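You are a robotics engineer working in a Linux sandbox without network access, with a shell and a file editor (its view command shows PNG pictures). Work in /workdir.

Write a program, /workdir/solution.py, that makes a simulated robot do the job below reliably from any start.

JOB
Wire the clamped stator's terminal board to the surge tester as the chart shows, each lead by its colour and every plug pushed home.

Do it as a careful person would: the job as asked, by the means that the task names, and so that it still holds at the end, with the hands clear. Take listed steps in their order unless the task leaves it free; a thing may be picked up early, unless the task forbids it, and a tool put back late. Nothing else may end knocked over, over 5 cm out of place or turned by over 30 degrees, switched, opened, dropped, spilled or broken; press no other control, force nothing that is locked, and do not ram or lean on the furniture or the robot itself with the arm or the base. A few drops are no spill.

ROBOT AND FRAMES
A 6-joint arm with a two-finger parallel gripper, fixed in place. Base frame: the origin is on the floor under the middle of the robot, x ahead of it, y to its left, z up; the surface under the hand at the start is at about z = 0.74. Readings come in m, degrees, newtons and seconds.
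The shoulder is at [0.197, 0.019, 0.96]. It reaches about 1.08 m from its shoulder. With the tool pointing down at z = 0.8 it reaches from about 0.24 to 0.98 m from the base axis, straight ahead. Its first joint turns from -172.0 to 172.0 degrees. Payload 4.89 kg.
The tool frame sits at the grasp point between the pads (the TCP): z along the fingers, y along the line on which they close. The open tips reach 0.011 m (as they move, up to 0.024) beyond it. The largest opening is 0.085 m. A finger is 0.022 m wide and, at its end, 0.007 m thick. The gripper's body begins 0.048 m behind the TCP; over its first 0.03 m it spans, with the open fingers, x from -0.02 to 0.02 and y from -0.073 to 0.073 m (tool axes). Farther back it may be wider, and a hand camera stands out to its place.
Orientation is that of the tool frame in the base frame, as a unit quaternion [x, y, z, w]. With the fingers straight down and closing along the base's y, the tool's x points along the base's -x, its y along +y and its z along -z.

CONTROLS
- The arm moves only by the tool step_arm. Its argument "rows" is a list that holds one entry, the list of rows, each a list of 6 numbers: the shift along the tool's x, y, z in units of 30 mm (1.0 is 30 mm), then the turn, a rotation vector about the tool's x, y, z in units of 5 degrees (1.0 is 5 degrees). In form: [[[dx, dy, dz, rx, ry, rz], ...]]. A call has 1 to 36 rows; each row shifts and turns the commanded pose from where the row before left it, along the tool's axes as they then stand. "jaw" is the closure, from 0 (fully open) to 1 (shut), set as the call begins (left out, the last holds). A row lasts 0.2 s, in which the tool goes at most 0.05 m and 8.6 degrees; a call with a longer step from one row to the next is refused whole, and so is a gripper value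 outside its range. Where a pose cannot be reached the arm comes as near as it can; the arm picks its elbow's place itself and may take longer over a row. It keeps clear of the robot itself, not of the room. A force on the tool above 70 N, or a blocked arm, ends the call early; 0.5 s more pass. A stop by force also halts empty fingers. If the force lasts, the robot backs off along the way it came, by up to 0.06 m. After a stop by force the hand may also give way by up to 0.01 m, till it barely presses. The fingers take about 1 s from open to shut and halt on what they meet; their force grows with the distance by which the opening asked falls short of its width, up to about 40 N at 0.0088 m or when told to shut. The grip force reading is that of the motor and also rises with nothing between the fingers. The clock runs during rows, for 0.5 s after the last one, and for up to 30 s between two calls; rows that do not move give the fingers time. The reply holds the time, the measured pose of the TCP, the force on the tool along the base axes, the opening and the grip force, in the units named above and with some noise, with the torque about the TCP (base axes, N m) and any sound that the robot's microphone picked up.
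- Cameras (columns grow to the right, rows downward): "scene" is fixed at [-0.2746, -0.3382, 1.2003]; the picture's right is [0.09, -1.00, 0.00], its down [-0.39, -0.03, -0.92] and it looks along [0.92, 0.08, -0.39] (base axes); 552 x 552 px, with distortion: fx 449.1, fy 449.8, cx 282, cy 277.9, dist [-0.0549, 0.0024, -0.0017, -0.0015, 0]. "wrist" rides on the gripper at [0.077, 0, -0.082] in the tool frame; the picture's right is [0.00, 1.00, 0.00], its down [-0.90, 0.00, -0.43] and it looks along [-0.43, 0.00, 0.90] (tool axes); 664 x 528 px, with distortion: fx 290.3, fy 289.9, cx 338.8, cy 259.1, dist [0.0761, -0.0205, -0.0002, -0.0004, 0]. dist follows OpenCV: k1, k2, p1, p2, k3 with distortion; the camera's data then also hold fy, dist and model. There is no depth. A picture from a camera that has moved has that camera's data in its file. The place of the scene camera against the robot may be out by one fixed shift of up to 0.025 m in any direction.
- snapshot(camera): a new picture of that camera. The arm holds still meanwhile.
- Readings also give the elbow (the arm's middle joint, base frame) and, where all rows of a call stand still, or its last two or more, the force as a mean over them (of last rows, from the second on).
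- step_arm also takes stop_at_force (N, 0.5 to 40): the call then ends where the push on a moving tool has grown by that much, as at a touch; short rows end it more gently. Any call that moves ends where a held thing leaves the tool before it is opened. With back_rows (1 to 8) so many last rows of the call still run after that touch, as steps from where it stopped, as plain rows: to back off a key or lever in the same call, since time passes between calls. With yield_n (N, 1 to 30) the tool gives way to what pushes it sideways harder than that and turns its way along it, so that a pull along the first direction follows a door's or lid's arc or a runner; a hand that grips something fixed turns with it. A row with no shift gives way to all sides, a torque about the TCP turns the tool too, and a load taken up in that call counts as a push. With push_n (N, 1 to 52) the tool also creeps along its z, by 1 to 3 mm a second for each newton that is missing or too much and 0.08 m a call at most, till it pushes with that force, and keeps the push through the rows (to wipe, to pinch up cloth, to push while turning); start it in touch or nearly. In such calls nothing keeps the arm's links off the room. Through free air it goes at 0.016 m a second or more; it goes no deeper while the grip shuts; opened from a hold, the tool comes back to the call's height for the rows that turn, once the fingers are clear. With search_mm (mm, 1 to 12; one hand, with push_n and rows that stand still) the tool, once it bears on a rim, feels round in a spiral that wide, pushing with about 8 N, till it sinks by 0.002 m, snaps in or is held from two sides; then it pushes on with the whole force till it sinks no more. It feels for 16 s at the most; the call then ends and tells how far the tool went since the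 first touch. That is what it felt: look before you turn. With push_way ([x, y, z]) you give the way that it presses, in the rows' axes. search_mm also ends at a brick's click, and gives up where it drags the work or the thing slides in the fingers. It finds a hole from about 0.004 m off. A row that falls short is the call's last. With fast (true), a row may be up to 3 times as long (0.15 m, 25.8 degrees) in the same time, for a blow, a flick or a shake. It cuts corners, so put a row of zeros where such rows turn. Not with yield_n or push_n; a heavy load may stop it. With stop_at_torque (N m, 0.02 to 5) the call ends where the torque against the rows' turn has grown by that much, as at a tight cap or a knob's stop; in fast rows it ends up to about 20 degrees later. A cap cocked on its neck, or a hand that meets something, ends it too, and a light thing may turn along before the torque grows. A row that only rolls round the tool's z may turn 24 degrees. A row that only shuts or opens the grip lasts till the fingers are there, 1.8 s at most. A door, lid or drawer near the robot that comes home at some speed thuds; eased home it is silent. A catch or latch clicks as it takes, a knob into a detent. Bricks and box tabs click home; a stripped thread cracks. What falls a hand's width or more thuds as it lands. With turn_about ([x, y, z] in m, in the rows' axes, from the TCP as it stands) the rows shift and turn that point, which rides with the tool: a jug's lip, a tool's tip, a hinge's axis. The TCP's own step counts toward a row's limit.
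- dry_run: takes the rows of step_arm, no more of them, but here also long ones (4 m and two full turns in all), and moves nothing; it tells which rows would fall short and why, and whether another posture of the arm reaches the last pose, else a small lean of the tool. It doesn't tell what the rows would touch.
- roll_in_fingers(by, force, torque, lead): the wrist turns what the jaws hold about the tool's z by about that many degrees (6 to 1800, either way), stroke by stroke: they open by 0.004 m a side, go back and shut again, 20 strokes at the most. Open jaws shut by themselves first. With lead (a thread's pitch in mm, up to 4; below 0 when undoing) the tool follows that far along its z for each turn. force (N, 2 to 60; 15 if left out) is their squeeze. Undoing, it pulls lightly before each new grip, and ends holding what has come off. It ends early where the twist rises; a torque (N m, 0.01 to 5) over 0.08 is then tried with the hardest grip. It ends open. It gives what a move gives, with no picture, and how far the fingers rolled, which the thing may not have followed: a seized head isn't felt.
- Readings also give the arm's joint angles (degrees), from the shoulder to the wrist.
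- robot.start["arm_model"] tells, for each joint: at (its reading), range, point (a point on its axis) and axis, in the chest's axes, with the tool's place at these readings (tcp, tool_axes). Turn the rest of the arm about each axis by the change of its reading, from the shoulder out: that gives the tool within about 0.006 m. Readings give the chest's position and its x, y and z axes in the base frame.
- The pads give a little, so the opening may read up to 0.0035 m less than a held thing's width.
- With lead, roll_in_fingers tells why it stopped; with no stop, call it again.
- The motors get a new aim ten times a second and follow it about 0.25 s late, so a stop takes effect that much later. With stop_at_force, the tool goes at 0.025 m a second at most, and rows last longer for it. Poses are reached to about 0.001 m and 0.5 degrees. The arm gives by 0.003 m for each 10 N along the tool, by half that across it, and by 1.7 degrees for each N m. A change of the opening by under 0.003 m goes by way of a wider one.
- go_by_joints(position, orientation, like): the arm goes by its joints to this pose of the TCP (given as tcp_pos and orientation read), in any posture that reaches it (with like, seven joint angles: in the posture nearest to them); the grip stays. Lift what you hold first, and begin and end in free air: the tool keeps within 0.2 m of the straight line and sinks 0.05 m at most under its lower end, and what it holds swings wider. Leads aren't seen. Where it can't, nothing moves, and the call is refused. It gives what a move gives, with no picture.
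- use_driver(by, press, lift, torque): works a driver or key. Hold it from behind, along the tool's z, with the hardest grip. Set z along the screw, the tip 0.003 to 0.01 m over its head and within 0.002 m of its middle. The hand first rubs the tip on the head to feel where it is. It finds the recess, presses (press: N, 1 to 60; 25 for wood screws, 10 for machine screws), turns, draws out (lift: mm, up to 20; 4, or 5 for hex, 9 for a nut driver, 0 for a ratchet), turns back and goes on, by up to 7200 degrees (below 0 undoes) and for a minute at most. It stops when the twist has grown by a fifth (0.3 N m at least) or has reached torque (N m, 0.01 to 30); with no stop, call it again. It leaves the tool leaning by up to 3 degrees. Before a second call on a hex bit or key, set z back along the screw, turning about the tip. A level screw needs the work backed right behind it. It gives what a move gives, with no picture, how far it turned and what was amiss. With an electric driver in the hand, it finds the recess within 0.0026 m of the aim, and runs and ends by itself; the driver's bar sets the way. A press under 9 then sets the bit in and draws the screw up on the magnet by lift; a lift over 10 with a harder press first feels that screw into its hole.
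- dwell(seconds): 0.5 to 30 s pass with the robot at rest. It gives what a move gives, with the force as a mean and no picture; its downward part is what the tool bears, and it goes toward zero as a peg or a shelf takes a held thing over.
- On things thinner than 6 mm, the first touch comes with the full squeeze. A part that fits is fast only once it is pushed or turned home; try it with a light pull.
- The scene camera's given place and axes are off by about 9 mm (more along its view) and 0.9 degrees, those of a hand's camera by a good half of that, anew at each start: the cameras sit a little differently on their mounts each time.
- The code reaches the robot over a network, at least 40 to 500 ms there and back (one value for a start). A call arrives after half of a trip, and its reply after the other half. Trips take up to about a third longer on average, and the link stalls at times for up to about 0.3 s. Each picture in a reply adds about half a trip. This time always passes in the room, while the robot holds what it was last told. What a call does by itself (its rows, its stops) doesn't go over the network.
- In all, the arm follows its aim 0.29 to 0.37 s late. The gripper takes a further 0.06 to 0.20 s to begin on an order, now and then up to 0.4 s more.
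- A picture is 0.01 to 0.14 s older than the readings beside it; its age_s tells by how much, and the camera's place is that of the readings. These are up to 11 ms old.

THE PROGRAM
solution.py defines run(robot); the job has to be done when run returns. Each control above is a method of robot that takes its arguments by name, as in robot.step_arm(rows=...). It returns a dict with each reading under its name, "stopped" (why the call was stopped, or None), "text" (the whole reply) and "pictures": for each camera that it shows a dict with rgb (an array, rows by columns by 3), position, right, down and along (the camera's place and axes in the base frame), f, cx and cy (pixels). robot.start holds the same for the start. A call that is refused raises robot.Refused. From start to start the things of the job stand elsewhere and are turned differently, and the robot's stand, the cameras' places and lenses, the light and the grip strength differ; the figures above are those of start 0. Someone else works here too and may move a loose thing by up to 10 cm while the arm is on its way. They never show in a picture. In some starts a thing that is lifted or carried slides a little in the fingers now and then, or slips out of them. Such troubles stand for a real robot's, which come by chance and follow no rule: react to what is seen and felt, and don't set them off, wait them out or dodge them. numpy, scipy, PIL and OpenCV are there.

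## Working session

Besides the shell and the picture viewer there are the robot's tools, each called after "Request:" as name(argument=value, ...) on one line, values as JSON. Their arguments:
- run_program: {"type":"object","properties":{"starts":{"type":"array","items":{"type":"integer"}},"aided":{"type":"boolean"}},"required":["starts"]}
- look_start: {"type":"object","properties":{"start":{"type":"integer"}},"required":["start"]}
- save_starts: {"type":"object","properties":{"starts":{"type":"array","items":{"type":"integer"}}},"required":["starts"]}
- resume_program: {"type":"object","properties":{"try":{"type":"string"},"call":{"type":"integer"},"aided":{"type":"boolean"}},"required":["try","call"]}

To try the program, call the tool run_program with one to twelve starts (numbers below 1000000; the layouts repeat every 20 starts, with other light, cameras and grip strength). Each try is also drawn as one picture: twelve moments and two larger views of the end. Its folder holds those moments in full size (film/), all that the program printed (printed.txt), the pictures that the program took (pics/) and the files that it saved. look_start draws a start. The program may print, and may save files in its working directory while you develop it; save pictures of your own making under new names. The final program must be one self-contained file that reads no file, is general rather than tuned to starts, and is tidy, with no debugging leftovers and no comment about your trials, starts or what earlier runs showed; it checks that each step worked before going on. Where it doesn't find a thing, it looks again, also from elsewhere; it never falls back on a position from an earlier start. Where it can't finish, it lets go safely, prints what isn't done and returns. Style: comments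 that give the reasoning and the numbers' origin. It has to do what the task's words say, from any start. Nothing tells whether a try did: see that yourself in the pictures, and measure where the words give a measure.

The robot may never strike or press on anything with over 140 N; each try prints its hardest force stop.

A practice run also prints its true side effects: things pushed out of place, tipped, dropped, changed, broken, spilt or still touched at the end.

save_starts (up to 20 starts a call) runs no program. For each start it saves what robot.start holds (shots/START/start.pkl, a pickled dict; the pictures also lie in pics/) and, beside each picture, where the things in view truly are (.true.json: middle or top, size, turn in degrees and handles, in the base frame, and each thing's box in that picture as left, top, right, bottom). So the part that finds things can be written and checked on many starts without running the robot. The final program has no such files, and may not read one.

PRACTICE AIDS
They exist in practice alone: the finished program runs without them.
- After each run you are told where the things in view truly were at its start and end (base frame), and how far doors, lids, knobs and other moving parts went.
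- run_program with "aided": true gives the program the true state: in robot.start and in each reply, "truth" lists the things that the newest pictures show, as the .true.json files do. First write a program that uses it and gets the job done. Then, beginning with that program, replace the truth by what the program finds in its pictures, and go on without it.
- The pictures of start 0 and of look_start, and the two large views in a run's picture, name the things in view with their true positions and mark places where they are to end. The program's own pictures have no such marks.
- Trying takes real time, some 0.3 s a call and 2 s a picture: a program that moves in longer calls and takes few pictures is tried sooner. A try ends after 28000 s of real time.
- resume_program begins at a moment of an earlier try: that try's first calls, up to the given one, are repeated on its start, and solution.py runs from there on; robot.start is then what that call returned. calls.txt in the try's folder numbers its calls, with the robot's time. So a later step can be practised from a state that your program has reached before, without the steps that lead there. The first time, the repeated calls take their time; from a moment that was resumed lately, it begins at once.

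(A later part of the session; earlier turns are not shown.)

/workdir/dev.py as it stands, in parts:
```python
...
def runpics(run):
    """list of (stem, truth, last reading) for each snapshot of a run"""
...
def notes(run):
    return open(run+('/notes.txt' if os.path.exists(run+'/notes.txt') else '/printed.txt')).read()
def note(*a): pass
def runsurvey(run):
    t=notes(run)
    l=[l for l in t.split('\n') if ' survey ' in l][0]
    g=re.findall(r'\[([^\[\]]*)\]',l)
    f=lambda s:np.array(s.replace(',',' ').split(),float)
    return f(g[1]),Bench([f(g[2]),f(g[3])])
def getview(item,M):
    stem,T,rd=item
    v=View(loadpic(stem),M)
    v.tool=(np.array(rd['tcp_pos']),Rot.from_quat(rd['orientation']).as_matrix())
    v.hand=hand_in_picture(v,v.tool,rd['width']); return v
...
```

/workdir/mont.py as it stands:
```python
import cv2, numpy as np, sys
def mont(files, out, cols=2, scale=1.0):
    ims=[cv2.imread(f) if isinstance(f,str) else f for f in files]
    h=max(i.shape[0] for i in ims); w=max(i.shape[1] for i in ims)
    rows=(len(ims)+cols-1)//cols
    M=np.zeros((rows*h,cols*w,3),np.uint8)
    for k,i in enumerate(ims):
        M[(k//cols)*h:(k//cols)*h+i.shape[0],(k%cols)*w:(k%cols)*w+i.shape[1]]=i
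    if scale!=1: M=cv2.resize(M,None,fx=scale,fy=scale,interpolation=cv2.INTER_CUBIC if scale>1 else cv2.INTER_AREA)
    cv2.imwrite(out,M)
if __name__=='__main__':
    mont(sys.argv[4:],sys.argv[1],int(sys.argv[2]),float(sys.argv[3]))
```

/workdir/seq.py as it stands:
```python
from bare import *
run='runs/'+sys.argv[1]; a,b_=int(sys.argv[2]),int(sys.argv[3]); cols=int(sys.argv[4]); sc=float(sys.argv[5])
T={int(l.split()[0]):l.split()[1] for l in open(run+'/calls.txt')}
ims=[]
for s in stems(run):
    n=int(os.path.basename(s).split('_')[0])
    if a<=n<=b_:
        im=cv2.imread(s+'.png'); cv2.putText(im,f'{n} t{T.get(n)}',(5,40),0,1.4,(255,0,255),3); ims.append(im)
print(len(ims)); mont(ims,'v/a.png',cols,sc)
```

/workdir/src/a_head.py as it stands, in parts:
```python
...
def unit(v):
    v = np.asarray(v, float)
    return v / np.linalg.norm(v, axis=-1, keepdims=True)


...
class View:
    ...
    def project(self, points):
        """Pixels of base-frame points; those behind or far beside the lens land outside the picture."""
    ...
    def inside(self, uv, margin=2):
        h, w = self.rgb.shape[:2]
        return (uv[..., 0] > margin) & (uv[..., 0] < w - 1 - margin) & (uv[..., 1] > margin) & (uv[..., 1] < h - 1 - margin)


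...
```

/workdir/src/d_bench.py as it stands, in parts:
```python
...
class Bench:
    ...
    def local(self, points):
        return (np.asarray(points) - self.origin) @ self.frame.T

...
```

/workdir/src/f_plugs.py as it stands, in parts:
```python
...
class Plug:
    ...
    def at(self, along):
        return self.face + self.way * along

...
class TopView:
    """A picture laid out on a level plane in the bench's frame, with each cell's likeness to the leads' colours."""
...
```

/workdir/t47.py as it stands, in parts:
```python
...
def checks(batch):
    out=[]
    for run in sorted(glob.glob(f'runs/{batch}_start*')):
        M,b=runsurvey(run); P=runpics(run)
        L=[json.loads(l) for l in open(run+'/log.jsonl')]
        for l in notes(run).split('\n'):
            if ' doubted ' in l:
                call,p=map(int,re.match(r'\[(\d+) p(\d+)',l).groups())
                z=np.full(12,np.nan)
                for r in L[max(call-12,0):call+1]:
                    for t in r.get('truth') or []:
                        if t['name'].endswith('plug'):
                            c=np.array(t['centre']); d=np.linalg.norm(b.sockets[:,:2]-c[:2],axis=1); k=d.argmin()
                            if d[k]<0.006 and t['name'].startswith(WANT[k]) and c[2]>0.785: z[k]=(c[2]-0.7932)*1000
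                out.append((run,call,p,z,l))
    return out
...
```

View /workdir/v/a.png

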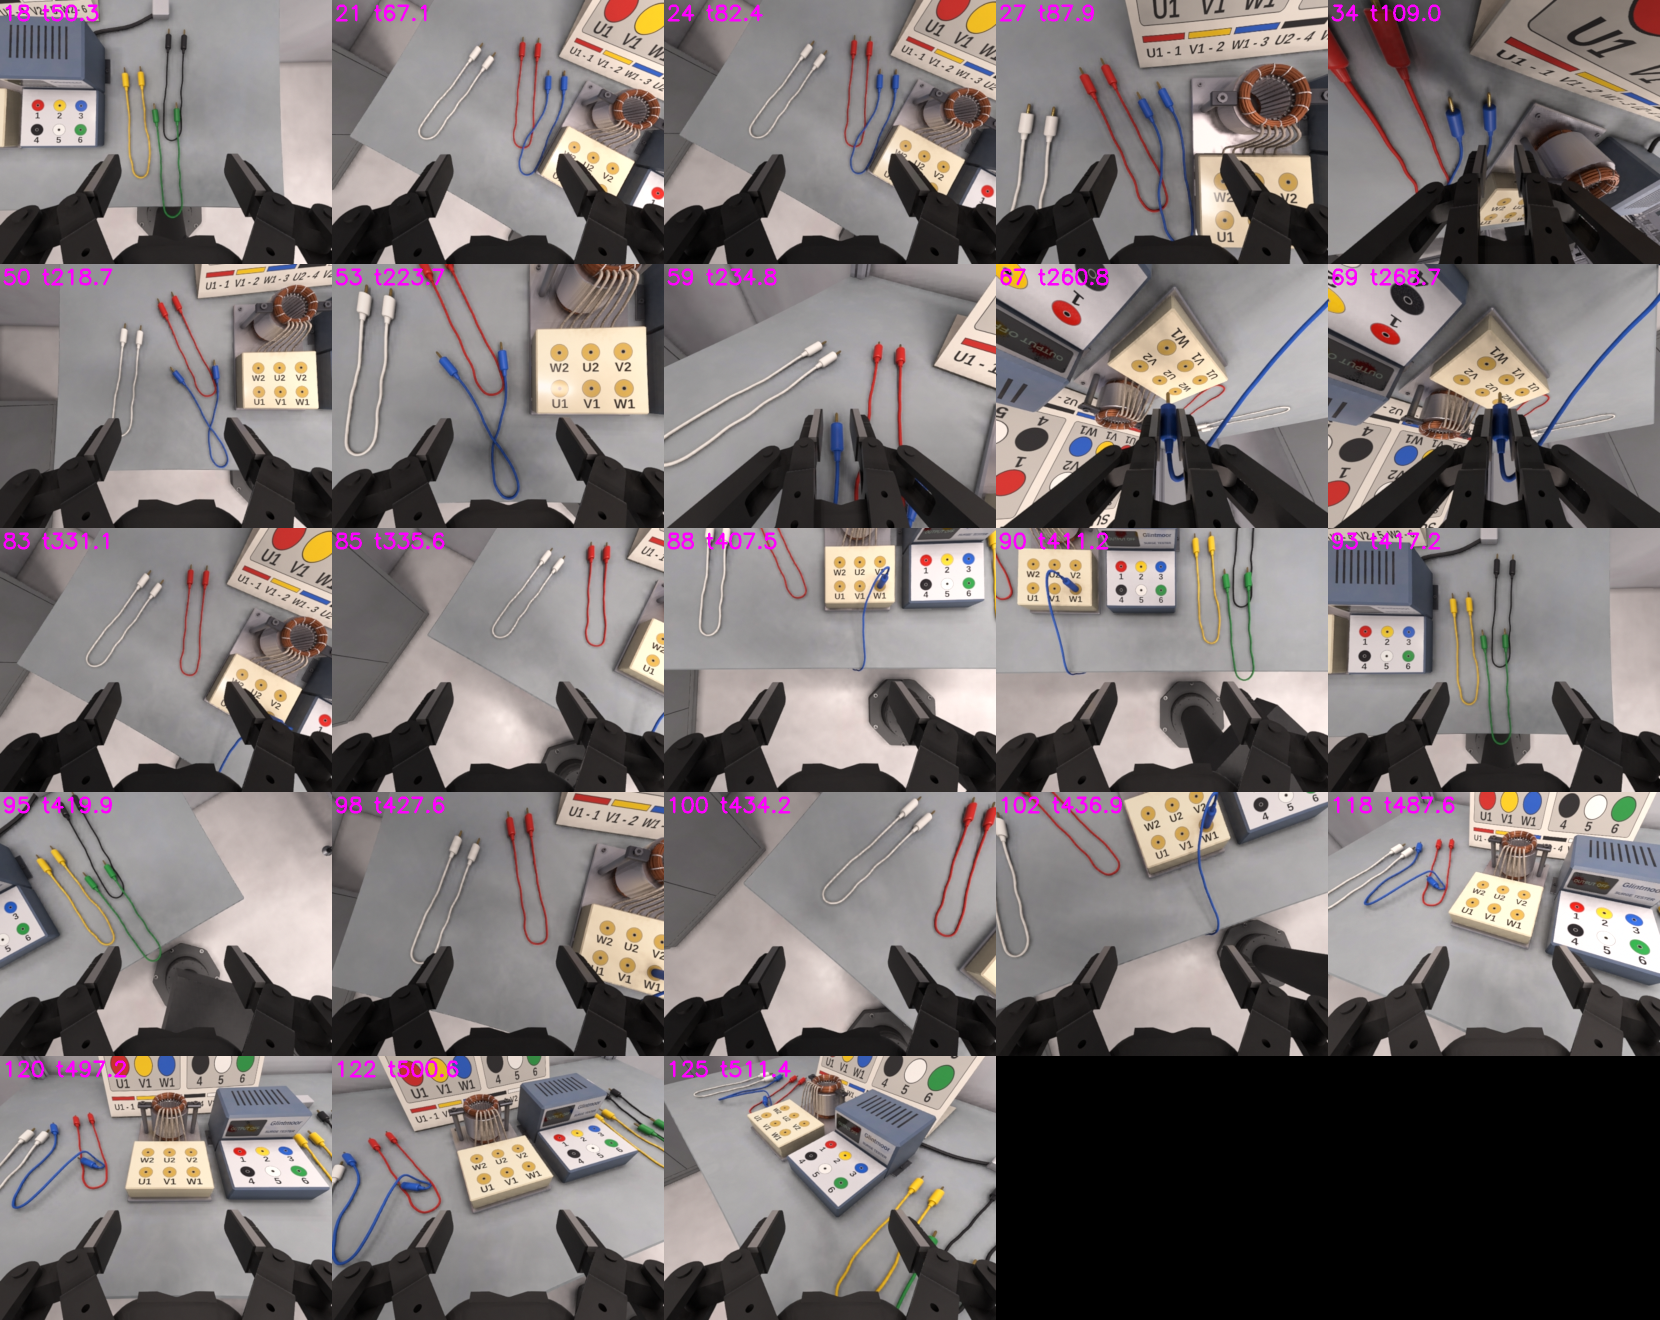

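```bash
cd /workdir && python3 seq.py 024_start208 126 300 6 0.42
```

```text
31
```

View /workdir/v/a.png

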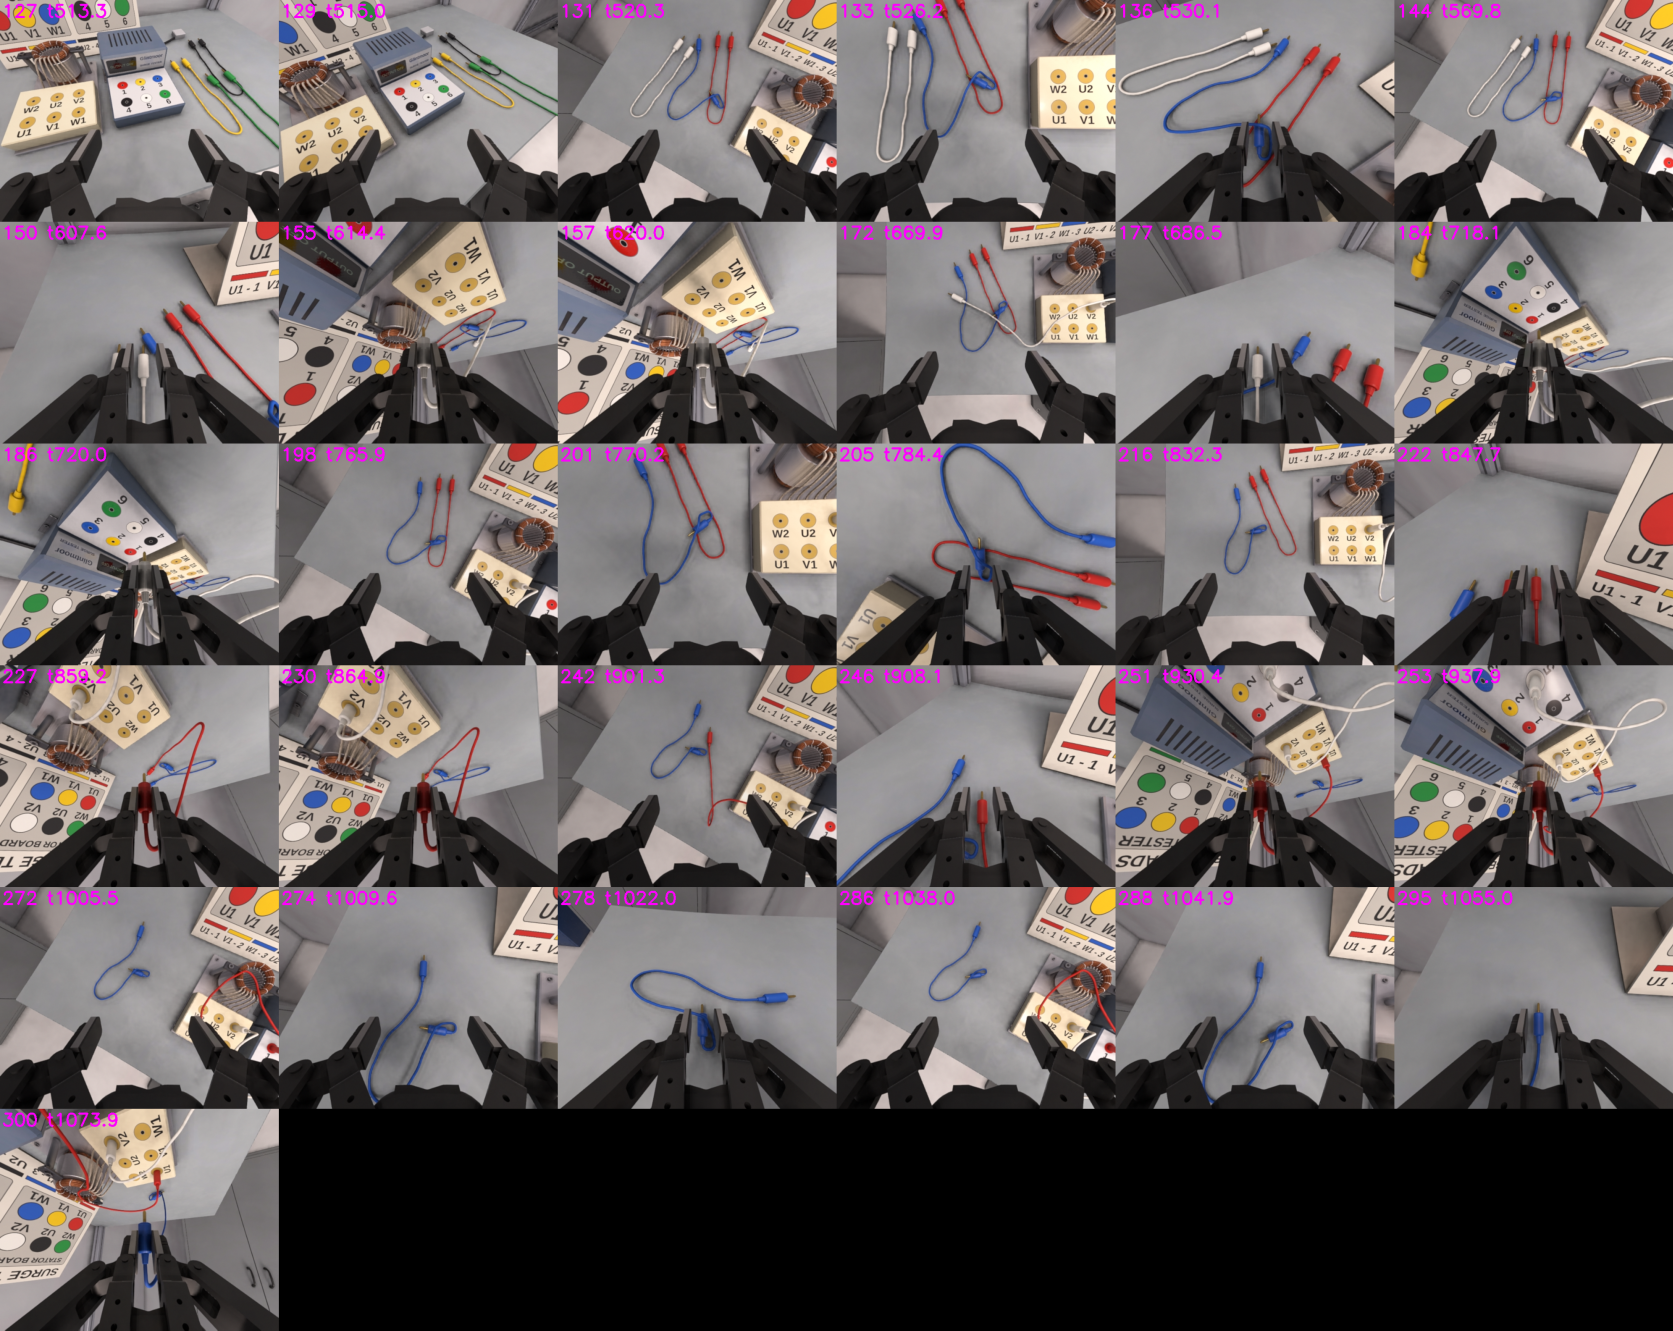

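```bash
cd /workdir && python3 - <<'EOF'
from bare import *
r='runs/024_start208/pics/'
ims=[]
for n,c in ((274,(370,340)),(288,(370,350)),(278,(345,345)),(205,(340,285)),(133,(350,190)),(136,(340,330))):
    im=cv2.imread(r+f'{n:03d}_wrist.png'); ims.append(cv2.resize(im[c[1]-70:c[1]+70,c[0]-70:c[0]+70],None,fx=3.5,fy=3.5,interpolation=cv2.INTER_CUBIC))
mont(ims,'v/b.png',3,1)
EOF
python3 seq.py 024_start208 301 470 6 0.42
```

```text
33
```

View /workdir/v/b.png

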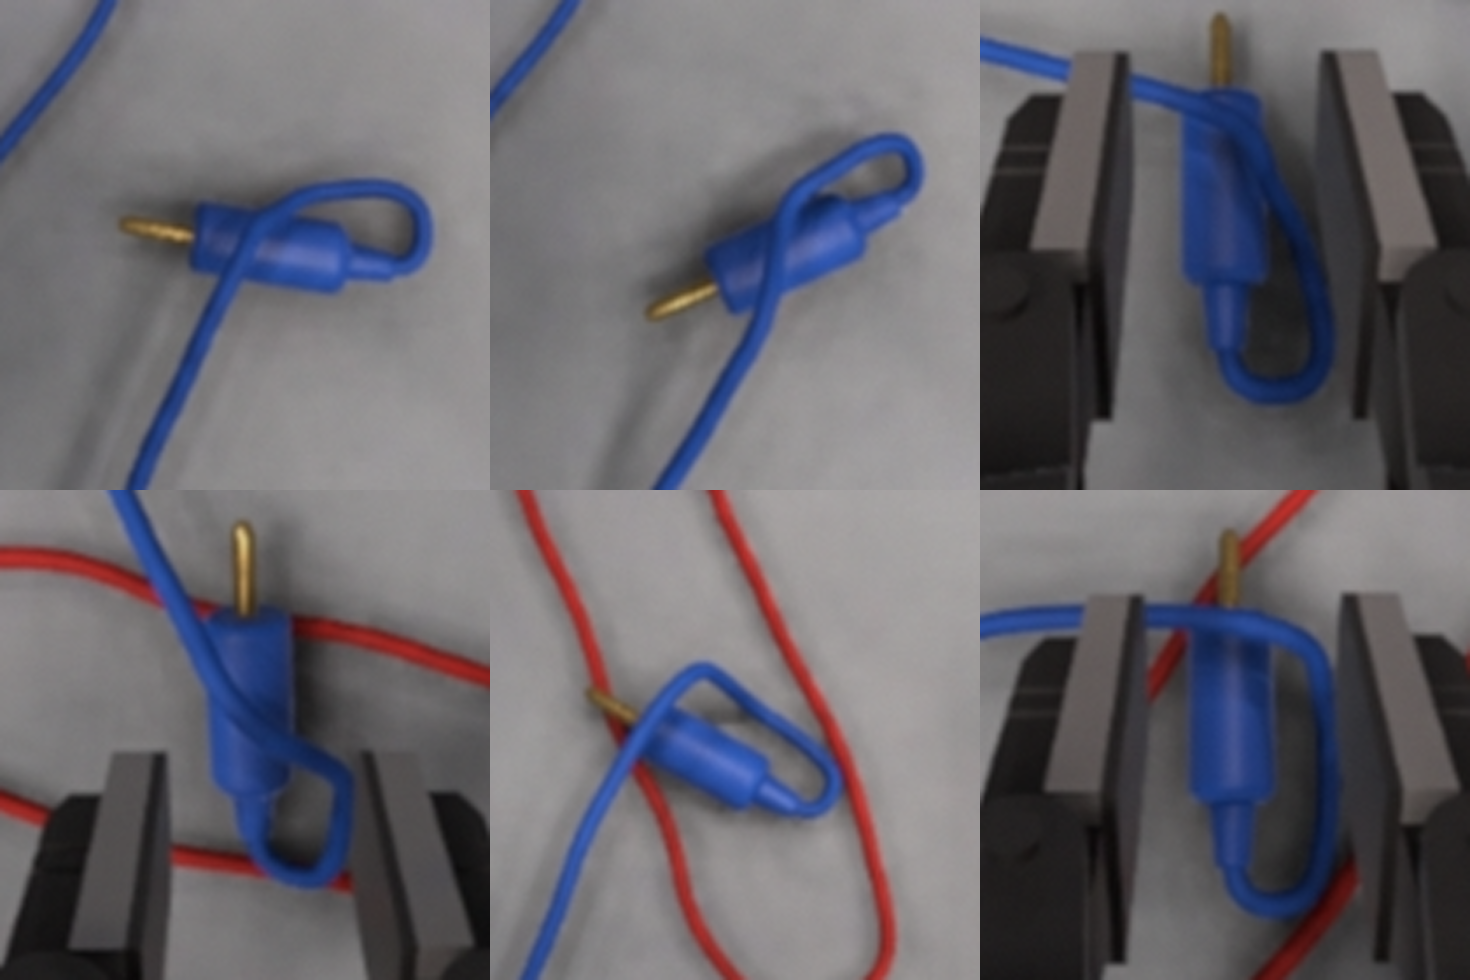

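View /workdir/v/a.png

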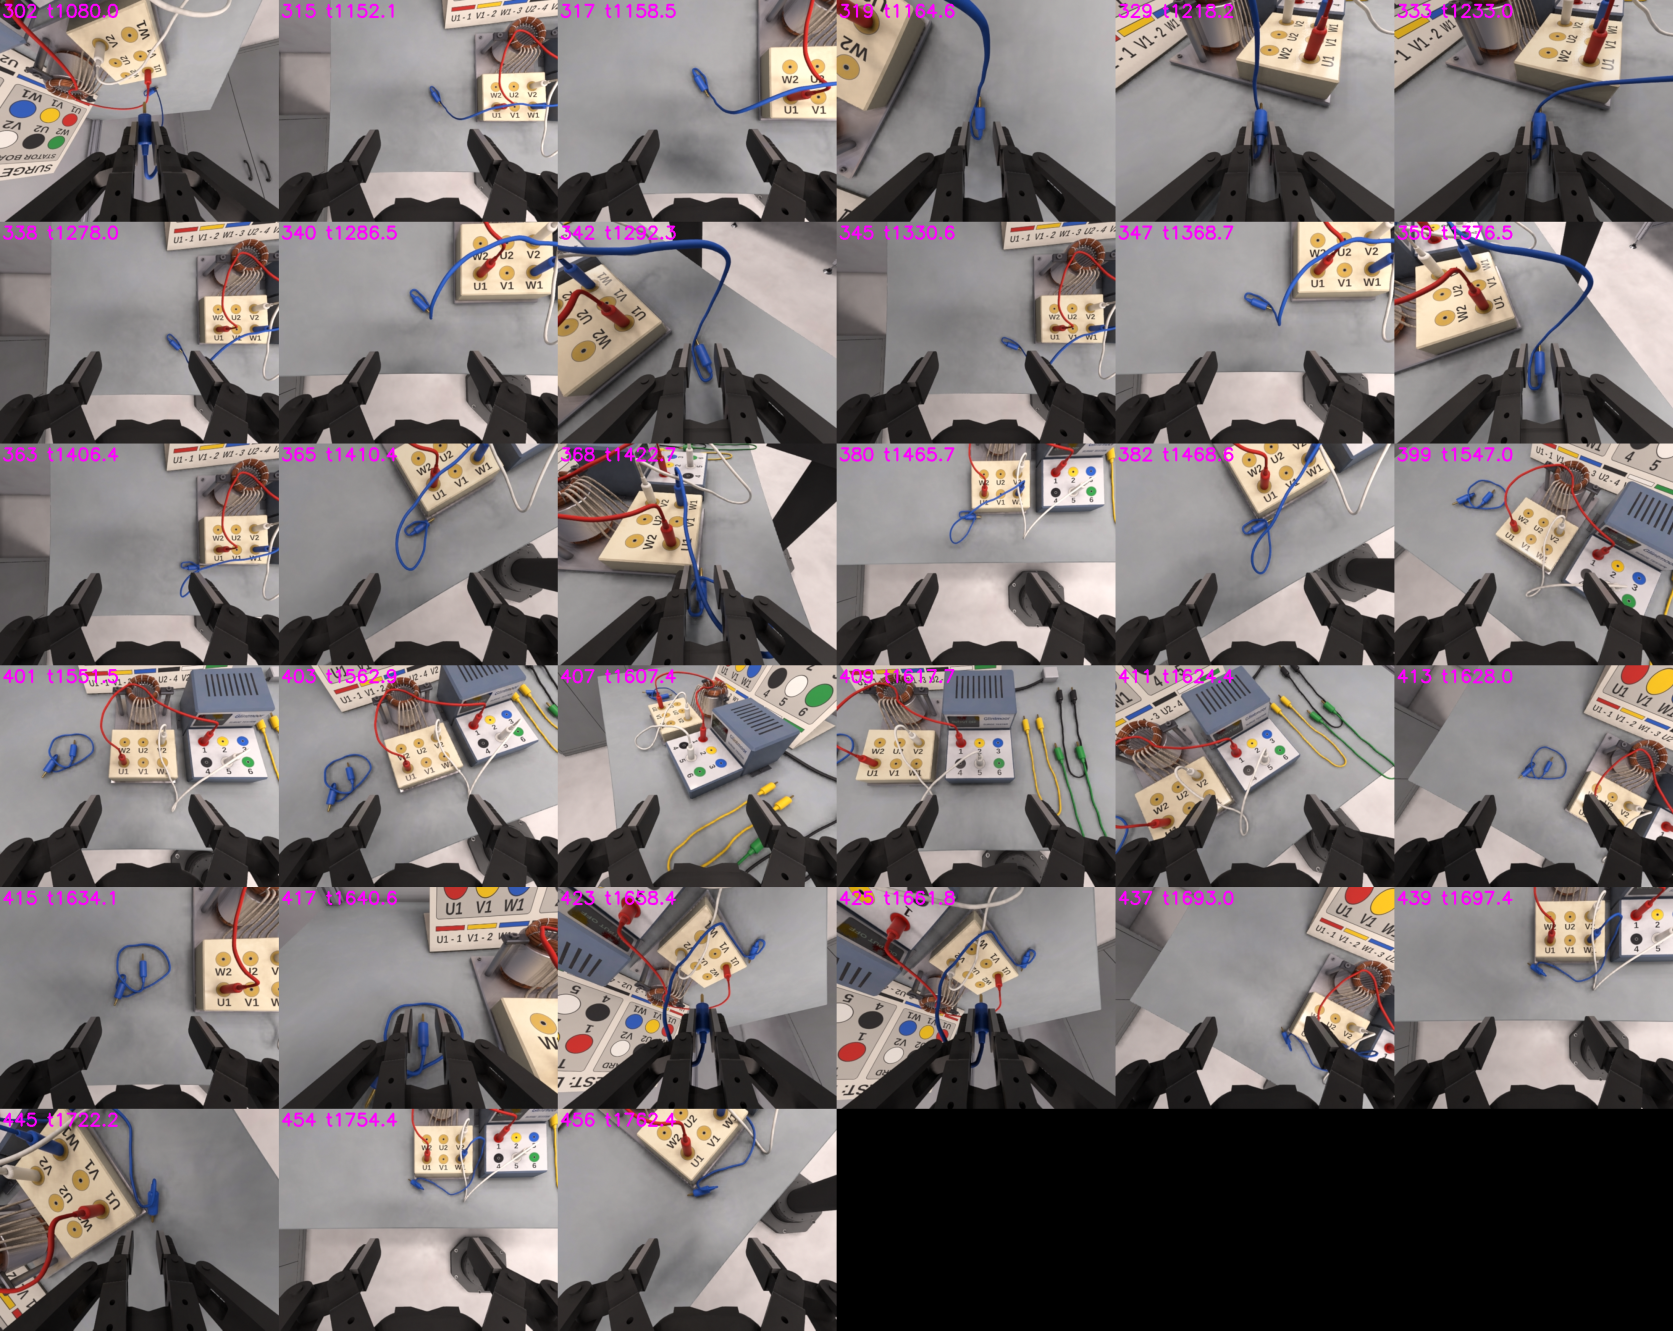

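```bash
cd /workdir && cat > t55.py <<'EOF'
from dev import *
ims=[]
for run in sorted(glob.glob('runs/02[0-3]_start*')):
    if not os.path.exists(run+'/notes.txt'): continue
    N=notes(run).split('\n'); 
    ev=[l for l in N if re.search(r'\] haul \w+ ',l)]
    if not ev: continue
    M,b=runsurvey(run); P=runpics(run)
    for l in ev:
        call,p=map(int,re.match(r'\[(\d+) p(\d+)',l).groups()); col=l.split()[4]
        v_=float(re.findall(r'\[([^\[\]]*)\]',l)[1].split()[1]); pt=b.at(0.0,v_*1.1,0)
        best=None
        for q in range(p,min(p+8,len(P))):
            v=getview(P[q],M); uv=v.project(pt)
            if v.inside(uv,90):
                s=unit(v.pos-pt)[2]/np.linalg.norm(v.pos-pt)**0.5
                if best is None or s>best[0]: best=(s,v,q)
        if best is None: continue
        top=TopView(best[1],b,0.004,pt,0.2); im=cv2.resize(top.rgb[::-1,::-1,::-1].copy(),(330,330),interpolation=cv2.INTER_CUBIC)
        cv2.putText(im,f'{run[5:8]}:{run.split("start")[1]} {col} c{call}',(2,14),0,0.55,(255,0,255),1); ims.append(im)
mont(ims,'v/a.png',5,1)
EOF
python3 t55.py
```

```text
(no output)
```

View /workdir/v/a.png

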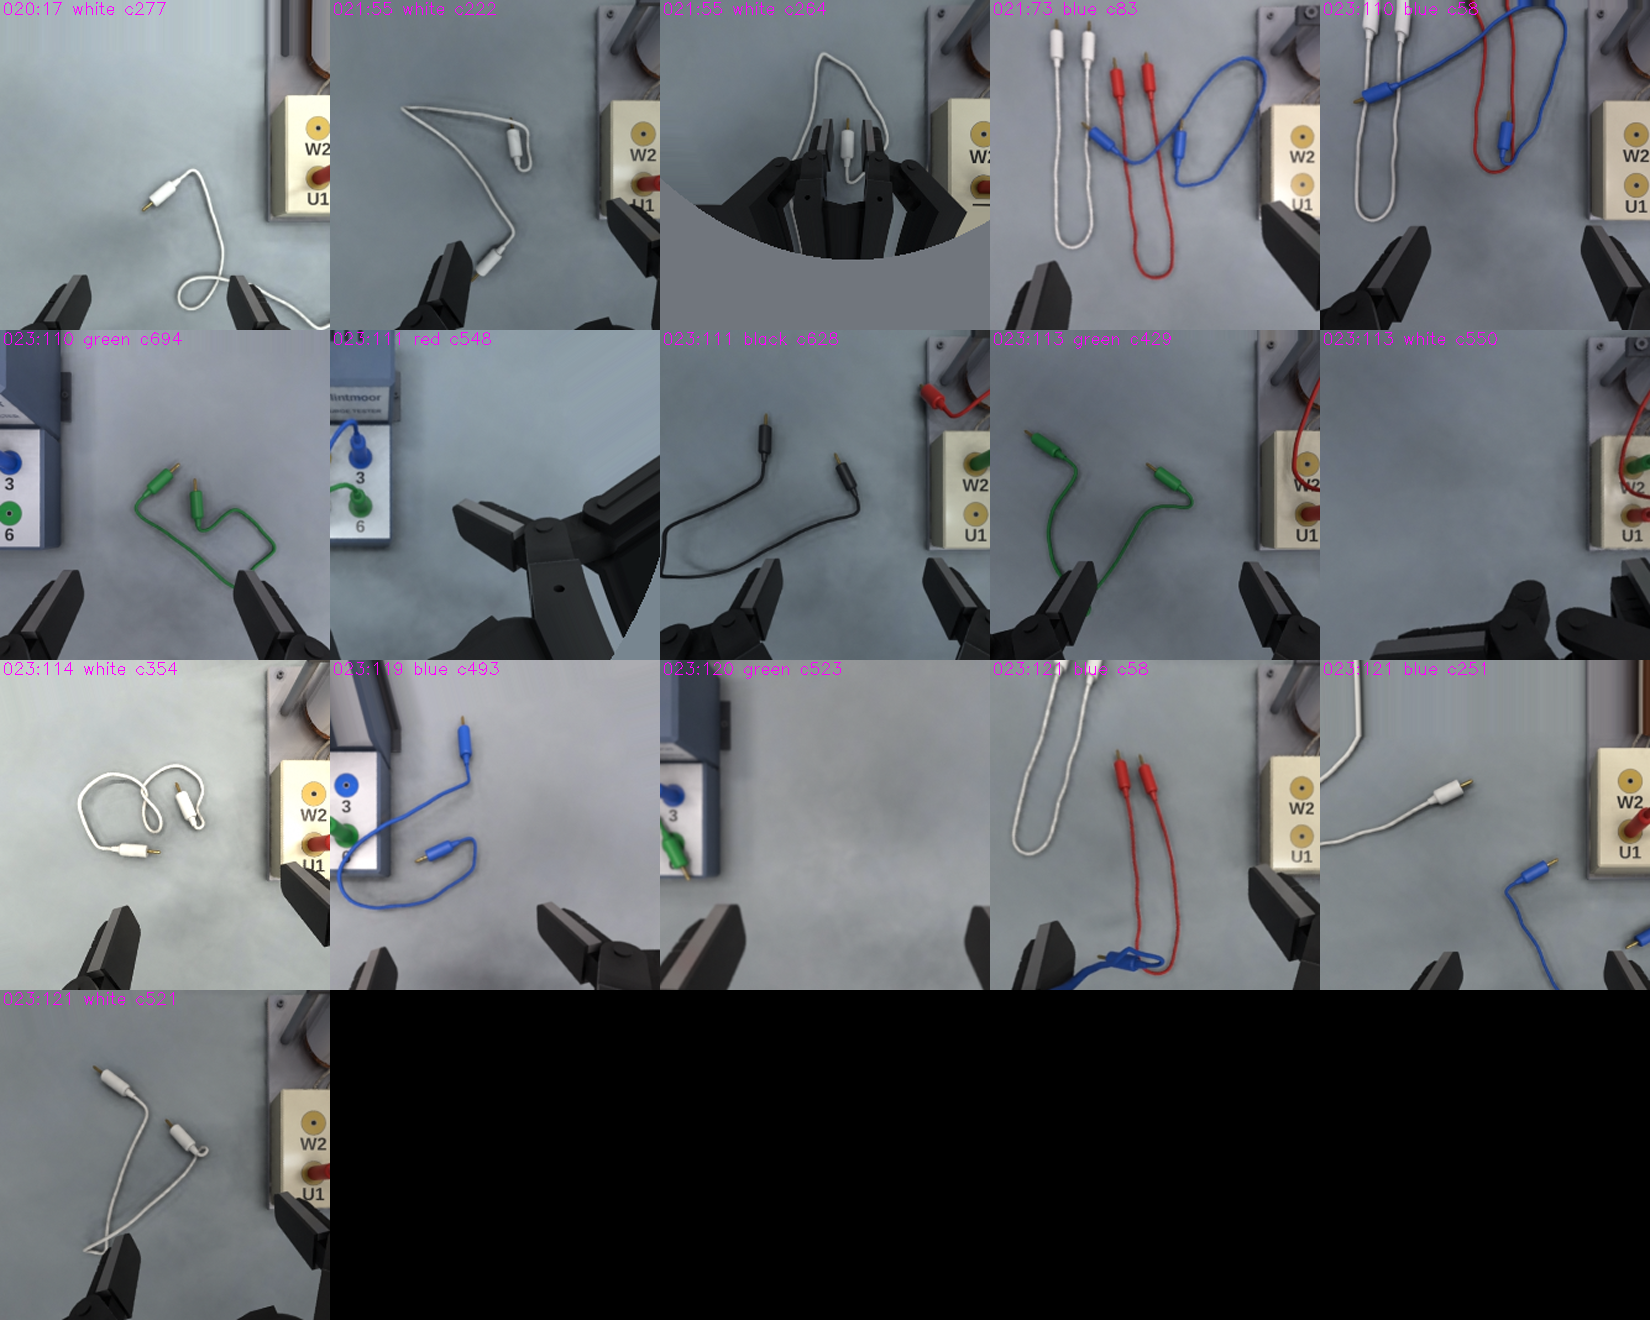

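```bash
cd /workdir && cat > t56.py <<'EOF'
from dev import *
rows=[]
for run in sorted(glob.glob('runs/01[6-9]_start*')+glob.glob('runs/02[0-3]_start*')):
    if not os.path.exists(run+'/notes.txt'): continue
    N=notes(run).split('\n')
    if not any(' plan ' in l or ' lean ' in l for l in N): continue
    try: M,b=runsurvey(run)
    except Exception: continue
    L=[json.loads(l) for l in open(run+'/log.jsonl')]
    def plugs(col,lo,hi,rev):
        idx=range(hi,lo,-1) if rev else range(lo,min(hi,len(L)))
        for i in idx:
            T=[t for t in (L[i].get('truth') or []) if t['name']==col+' plug']
            if len(T)==2: return [(b.local(t['centre']),t['yaw']) for t in T]
    homed={}; cur=None
    for n,l in enumerate(N):
        m=re.match(r'\[(\d+) p(\d+) t[\d.]+\] (.*)',l)
        if not m: continue
        call,t=int(m.group(1)),m.group(3).split()
        if t[0]=='INJECT': break
        if t[0]=='==': cur=dict(col=t[1],sock=t[2],way=t[3],n=int(t[4]),tried=int(t[5]),call=call,lift=False)
        if cur is None: continue
        if t[0]=='lift' and t[-1]=='True': cur['lift']=True
        if t[0]=='grip': cur['grip']=call
        if t[0]=='flat' and float(t[1])<0.35 and cur['col']!='green' and cur['n']==2 and 'grip' in cur:
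            before=plugs(cur['col'],cur['call']-8,cur['grip']-1,True); after=plugs(cur['col'],call-1,call+40,False)
            nxt=[x for x in N[n:] if '] == ' in x][:1]
            if before:
                tcp=b.local(L[cur['grip']-1]['tcp_pos']); before.sort(key=lambda p:np.linalg.norm(p[0]-tcp))
                aft=None if not after else max(after,key=lambda p:np.linalg.norm(p[0][:2]-b.local(b.sockets[int(cur['sock'])])[:2]))[0]
                rows.append((run[5:8]+':'+run.split('start')[1],cur['col'],cur['sock'],cur['way'],cur['tried'],cur['lift'],before[0][0],before[1][0],aft,nxt[0].split('== ')[1] if nxt else ''))
rows.sort(key=lambda r:r[7][0])
for r in rows:
    if r[7][0]<0.05 or r[8] is None or r[8][0]<-0.12: print(r[0],r[1],r[2],r[3],r[4],'LIFT' if r[5] else '',r[6][:2].round(2),'twin',r[7][:2].round(2),'->',None if r[8] is None else r[8].round(2),'|',r[9])
print(len(rows),sum(r[5] for r in rows))
import pickle; pickle.dump(rows,open('twins.pkl','wb'))
EOF
python3 t56.py
```

```text
021:45 red 6 connect 0  [-0.15 -0.02] twin [-0.2  -0.08] -> [-0.22 -0.09  0.  ] | red 3 connect 1 0
017:56 yellow 7 move_plug 1  [ 0.01 -0.33] twin [-0.14 -0.18] -> [-0.13 -0.17  0.01] | yellow 4 connect 1 0
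017:58 white 2 connect 0  [-0.11  0.28] twin [-0.07  0.28] -> [-0.06  0.27  0.01] | white 10 connect 1 0
023:121 blue 5 connect 1 LIFT [-0.14  0.1 ] twin [-0.06  0.23] -> [-0.04  0.21  0.01] | blue 8 connect 1 0
016:34 white 2 connect 3  [-0.11  0.12] twin [-0.05  0.25] -> [-0.11  0.04  0.01] | white 10 connect 1 0
021:73 blue 5 connect 1  [0.03 0.27] twin [-0.04  0.35] -> [-0.01  0.35  0.01] | blue 8 connect 1 0
017:58 yellow 7 connect 3 LIFT [ 0.04 -0.29] twin [-0.04 -0.23] -> [-0.07 -0.23  0.01] | yellow 4 connect 1 0
023:114 white 2 connect 4  [0.02 0.27] twin [-0.03  0.33] -> [-0.09  0.14  0.01] | white 10 connect 1 0
021:55 white 2 connect 1  [0.03 0.27] twin [-0.02  0.32] -> [-0.07  0.24  0.01] | white 10 connect 1 0
017:24 yellow 7 connect 4  [-0.03 -0.32] twin [-0.02 -0.28] -> [-0.   -0.33  0.01] | yellow 4 connect 1 0
017:39 black 9 connect 0  [-0.01 -0.37] twin [-0.01 -0.41] -> [-0.04 -0.36  0.01] | black 1 connect 1 0
017:39 blue 5 connect 0  [-0.    0.24] twin [-0.01  0.28] -> [-0.02  0.28  0.01] | blue 8 connect 1 0
021:55 black 9 connect 0  [-0.03 -0.42] twin [-0.01 -0.46] -> [-0.05 -0.38  0.01] | black 1 connect 1 0
016:35 black 9 connect 0  [-0.03 -0.42] twin [-0.01 -0.45] -> [-0.05 -0.38  0.01] | black 1 connect 1 0
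023:119 black 9 connect 0  [-0.01 -0.37] twin [-0.01 -0.41] -> [-0.04 -0.36  0.01] | black 1 connect 1 0
023:119 blue 5 connect 0  [-0.    0.24] twin [-0.01  0.28] -> [-0.02  0.28  0.01] | blue 8 connect 1 0
023:115 black 9 connect 0  [-0.02 -0.42] twin [-0.01 -0.45] -> [-0.05 -0.38  0.01] | black 1 connect 1 0
023:111 blue 5 connect 0  [-0.02  0.2 ] twin [-0.01  0.24] -> [-0.02  0.25  0.01] | blue 8 connect 1 0
016:31 blue 5 connect 0  [-0.02  0.2 ] twin [-0.01  0.24] -> [-0.02  0.25  0.01] | blue 8 connect 1 0
023:111 red 3 connect 0  [0.   0.33] twin [-0.01  0.36] -> [-0.01  0.37  0.01] | red 6 connect 1 0
021:51 red 3 connect 0  [0.   0.33] twin [-0.01  0.36] -> [-0.01  0.37  0.01] | red 6 connect 1 0
016:31 red 3 connect 0  [0.   0.33] twin [-0.01  0.36] -> [-0.01  0.37  0.01] | red 6 connect 1 0
017:53 blue 5 connect 10  [-0.02  0.3 ] twin [-0.    0.36] -> [-0.08 -0.04  0.01] | blue 8 move_plug 1 0
023:110 blue 5 connect 0 LIFT [-0.    0.25] twin [0.   0.22] -> [-0.21  0.09 -0.23] | blue blue haul 0 0
017:30 blue 5 move_plug 0  [0.   0.33] twin [0.   0.25] -> [-0.01  0.26  0.01] | blue 8 connect 1 0
021:46 yellow 7 connect 0  [-0.01 -0.24] twin [ 0.   -0.28] -> [-0.04 -0.23  0.01] | yellow 4 connect 1 0
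016:31 yellow 7 connect 1  [ 0.06 -0.24] twin [ 0.   -0.36] -> [-0.03 -0.37  0.01] | yellow 4 connect 1 0
016:35 white 2 connect 1  [0.09 0.37] twin [0.   0.29] -> [0.01 0.28 0.01] | white 10 connect 1 0
016:26 yellow 7 connect 0  [-0.01 -0.24] twin [ 0.   -0.28] -> [-0.04 -0.24  0.01] | yellow 4 connect 1 0
016:38 red 3 connect 0  [0.04 0.32] twin [0.01 0.28] -> [0.   0.29 0.01] | white 10 connect 1 0
017:57 blue 5 connect 0  [0.01 0.24] twin [0.01 0.27] -> [-0.    0.28  0.01] | blue 8 connect 1 0
023:112 red 3 connect 0  [0.02 0.3 ] twin [0.01 0.34] -> [0.   0.34 0.01] | red 6 connect 1 0
023:114 white 2 move_plug 1  [0.03 0.42] twin [0.01 0.46] -> [-0.11  0.11  0.02] | white 10 connect 1 0
016:37 blue 5 connect 0  [0.01 0.24] twin [0.02 0.27] -> [-0.    0.28  0.01] | blue 8 connect 1 0
017:32 red 3 connect 0  [0.02 0.3 ] twin [0.02 0.34] -> [0.01 0.34 0.01] | red 6 connect 1 0
016:33 black 9 connect 0  [ 0.02 -0.46] twin [ 0.02 -0.42] -> [-0.02 -0.28  0.01] | black 1 connect 1 0
020:17 blue 5 move_plug 0  [0.03 0.33] twin [0.02 0.27] -> [0.   0.28 0.01] | blue 8 connect 1 0
023:117 blue 5 connect 0  [0.01 0.24] twin [0.02 0.27] -> [-0.    0.28  0.01] | blue 8 connect 1 0
017:53 black 9 connect 0  [ 0.02 -0.46] twin [ 0.02 -0.42] -> [-0.02 -0.29  0.01] | black 1 connect 1 0
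023:115 yellow 7 connect 1  [ 0.07 -0.26] twin [ 0.02 -0.26] -> [ 0.03 -0.27  0.01] | yellow 4 move_plug 1 0
023:113 black 9 connect 0  [ 0.02 -0.46] twin [ 0.02 -0.42] -> [-0.02 -0.29  0.01] | black 1 connect 1 0
017:54 black 9 connect 0 LIFT [ 0.04 -0.42] twin [ 0.02 -0.45] -> [-0.07 -0.42  0.01] | black 1 connect 1 0
016:34 black 9 connect 0  [ 0.04 -0.41] twin [ 0.02 -0.45] -> [-0.04 -0.4   0.01] | green 11 connect 2 0
021:73 black 9 connect 0  [ 0.   -0.39] twin [ 0.02 -0.46] -> [-0.07 -0.26  0.01] | black 1 connect 1 0
017:40 white 2 connect 0  [0.01 0.39] twin [0.02 0.43] -> [0.   0.33 0.01] | white 10 connect 1 0
023:120 white 2 connect 0  [0.01 0.39] twin [0.02 0.43] -> [0.01 0.33 0.01] | white 10 connect 1 0
016:20 white 2 connect 0  [0.01 0.39] twin [0.03 0.43] -> [-0.02  0.34  0.01] | white 10 connect 1 0
016:35 yellow 7 move_plug 0  [ 0.09 -0.27] twin [ 0.03 -0.27] -> [ 0.03 -0.28  0.01] | yellow 4 connect 1 0
021:55 white 2 connect 1  [-0.12  0.3 ] twin [0.03 0.27] -> [0.03 0.19 0.01] | white 10 connect 1 0
017:57 black 9 connect 3  [-0.01 -0.32] twin [ 0.03 -0.31] -> [ 0.02 -0.29  0.01] | black 1 connect 1 0
016:26 red 3 connect 0  [0.01 0.31] twin [0.03 0.34] -> [0.04 0.35 0.01] | red 6 connect 1 0
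021:45 black 9 connect 0  [ 0.01 -0.44] twin [ 0.03 -0.47] -> [-0.04 -0.36  0.01] | black 1 connect 1 0
016:36 blue 5 connect 4  [-0.02  0.24] twin [0.03 0.27] -> [0.04 0.26 0.01] | blue 8 connect 1 0
016:29 red 3 connect 0  [0.01 0.3 ] twin [0.03 0.33] -> [0.04 0.33 0.01] | red 6 connect 1 0
021:69 red 3 connect 0  [0.01 0.3 ] twin [0.03 0.33] -> [0.04 0.33 0.01] | red 6 connect 1 0
017:54 white 2 connect 1  [0.07 0.42] twin [0.03 0.45] -> [-0.1   0.35  0.01] | white 10 connect 1 0
021:46 red 3 connect 0  [0.01 0.31] twin [0.03 0.34] -> [0.04 0.35 0.01] | red 6 connect 1 0
017:49 red 3 connect 0  [0.01 0.3 ] twin [0.04 0.33] -> [0.04 0.34 0.01] | red 6 connect 1 0
023:114 yellow 7 connect 0 LIFT [ 0.03 -0.24] twin [ 0.04 -0.2 ] -> [ 0.02 -0.46  0.01] | yellow 4 connect 1 0
017:57 yellow 7 move_plug 0  [ 0.05 -0.32] twin [ 0.04 -0.26] -> [ 0.04 -0.26  0.01] | yellow 4 connect 1 0
016:34 yellow 7 connect 0  [ 0.03 -0.24] twin [ 0.04 -0.2 ] -> [ 0.08 -0.18  0.01] | yellow 4 move_plug 1 0
023:118 red 3 connect 0  [0.   0.28] twin [0.04 0.33] -> [0.06 0.35 0.01] | red 6 connect 1 0
017:58 red 3 connect 0  [0.   0.28] twin [0.04 0.33] -> [0.06 0.35 0.01] | red 6 connect 1 0
023:112 yellow 7 connect 0  [ 0.03 -0.23] twin [ 0.04 -0.26] -> [ 0.06 -0.27  0.01] | yellow 4 connect 1 0
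017:32 yellow 7 connect 0  [ 0.03 -0.23] twin [ 0.04 -0.27] -> [ 0.07 -0.29  0.01] | yellow 4 connect 1 0
021:42 red 3 connect 0  [0.04 0.31] twin [0.04 0.35] -> [0.04 0.34 0.01] | red 6 connect 1 0
017:53 blue 5 move_plug 2  [0.06 0.24] twin [0.04 0.27] -> [-0.05  0.2   0.01] | blue 8 connect 1 0
023:112 black 9 connect 0  [ 0.02 -0.41] twin [ 0.04 -0.44] -> [ 0.   -0.32  0.01] | black 1 connect 1 0
017:32 black 9 connect 0  [ 0.02 -0.41] twin [ 0.04 -0.44] -> [-0.   -0.33  0.01] | black 1 connect 1 0
021:46 blue 5 connect 0 LIFT [0.03 0.25] twin [0.04 0.21] -> [0.05 0.32 0.01] | blue 8 connect 1 0
021:45 blue 5 connect 0  [0.05 0.24] twin [0.04 0.28] -> [-0.01  0.26  0.01] | blue 8 connect 1 0
021:48 blue 5 connect 1 LIFT [0.01 0.31] twin [0.04 0.23] -> [0.03 0.37 0.01] | blue 8 connect 1 0
017:24 black 9 connect 0  [ 0.06 -0.4 ] twin [ 0.04 -0.44] -> [-0.01 -0.35  0.01] | black 1 connect 1 0
021:69 yellow 7 move_plug 0  [ 0.06 -0.3 ] twin [ 0.04 -0.26] -> [ 0.07 -0.26  0.01] | yellow 4 connect 1 0
023:120 yellow 7 connect 2  [ 0.03 -0.24] twin [ 0.05 -0.4 ] -> [-0.1  -0.22  0.01] | yellow 4 connect 1 0
016:37 yellow 7 connect 1  [ 0.04 -0.26] twin [ 0.05 -0.32] -> [ 0.04 -0.32  0.01] | yellow 4 connect 1 0
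023:121 blue 5 connect 0 LIFT [0.16 0.28] twin [0.16 0.24] -> [-0.21  0.09 -0.23] | blue blue haul 0 0
237 26
```

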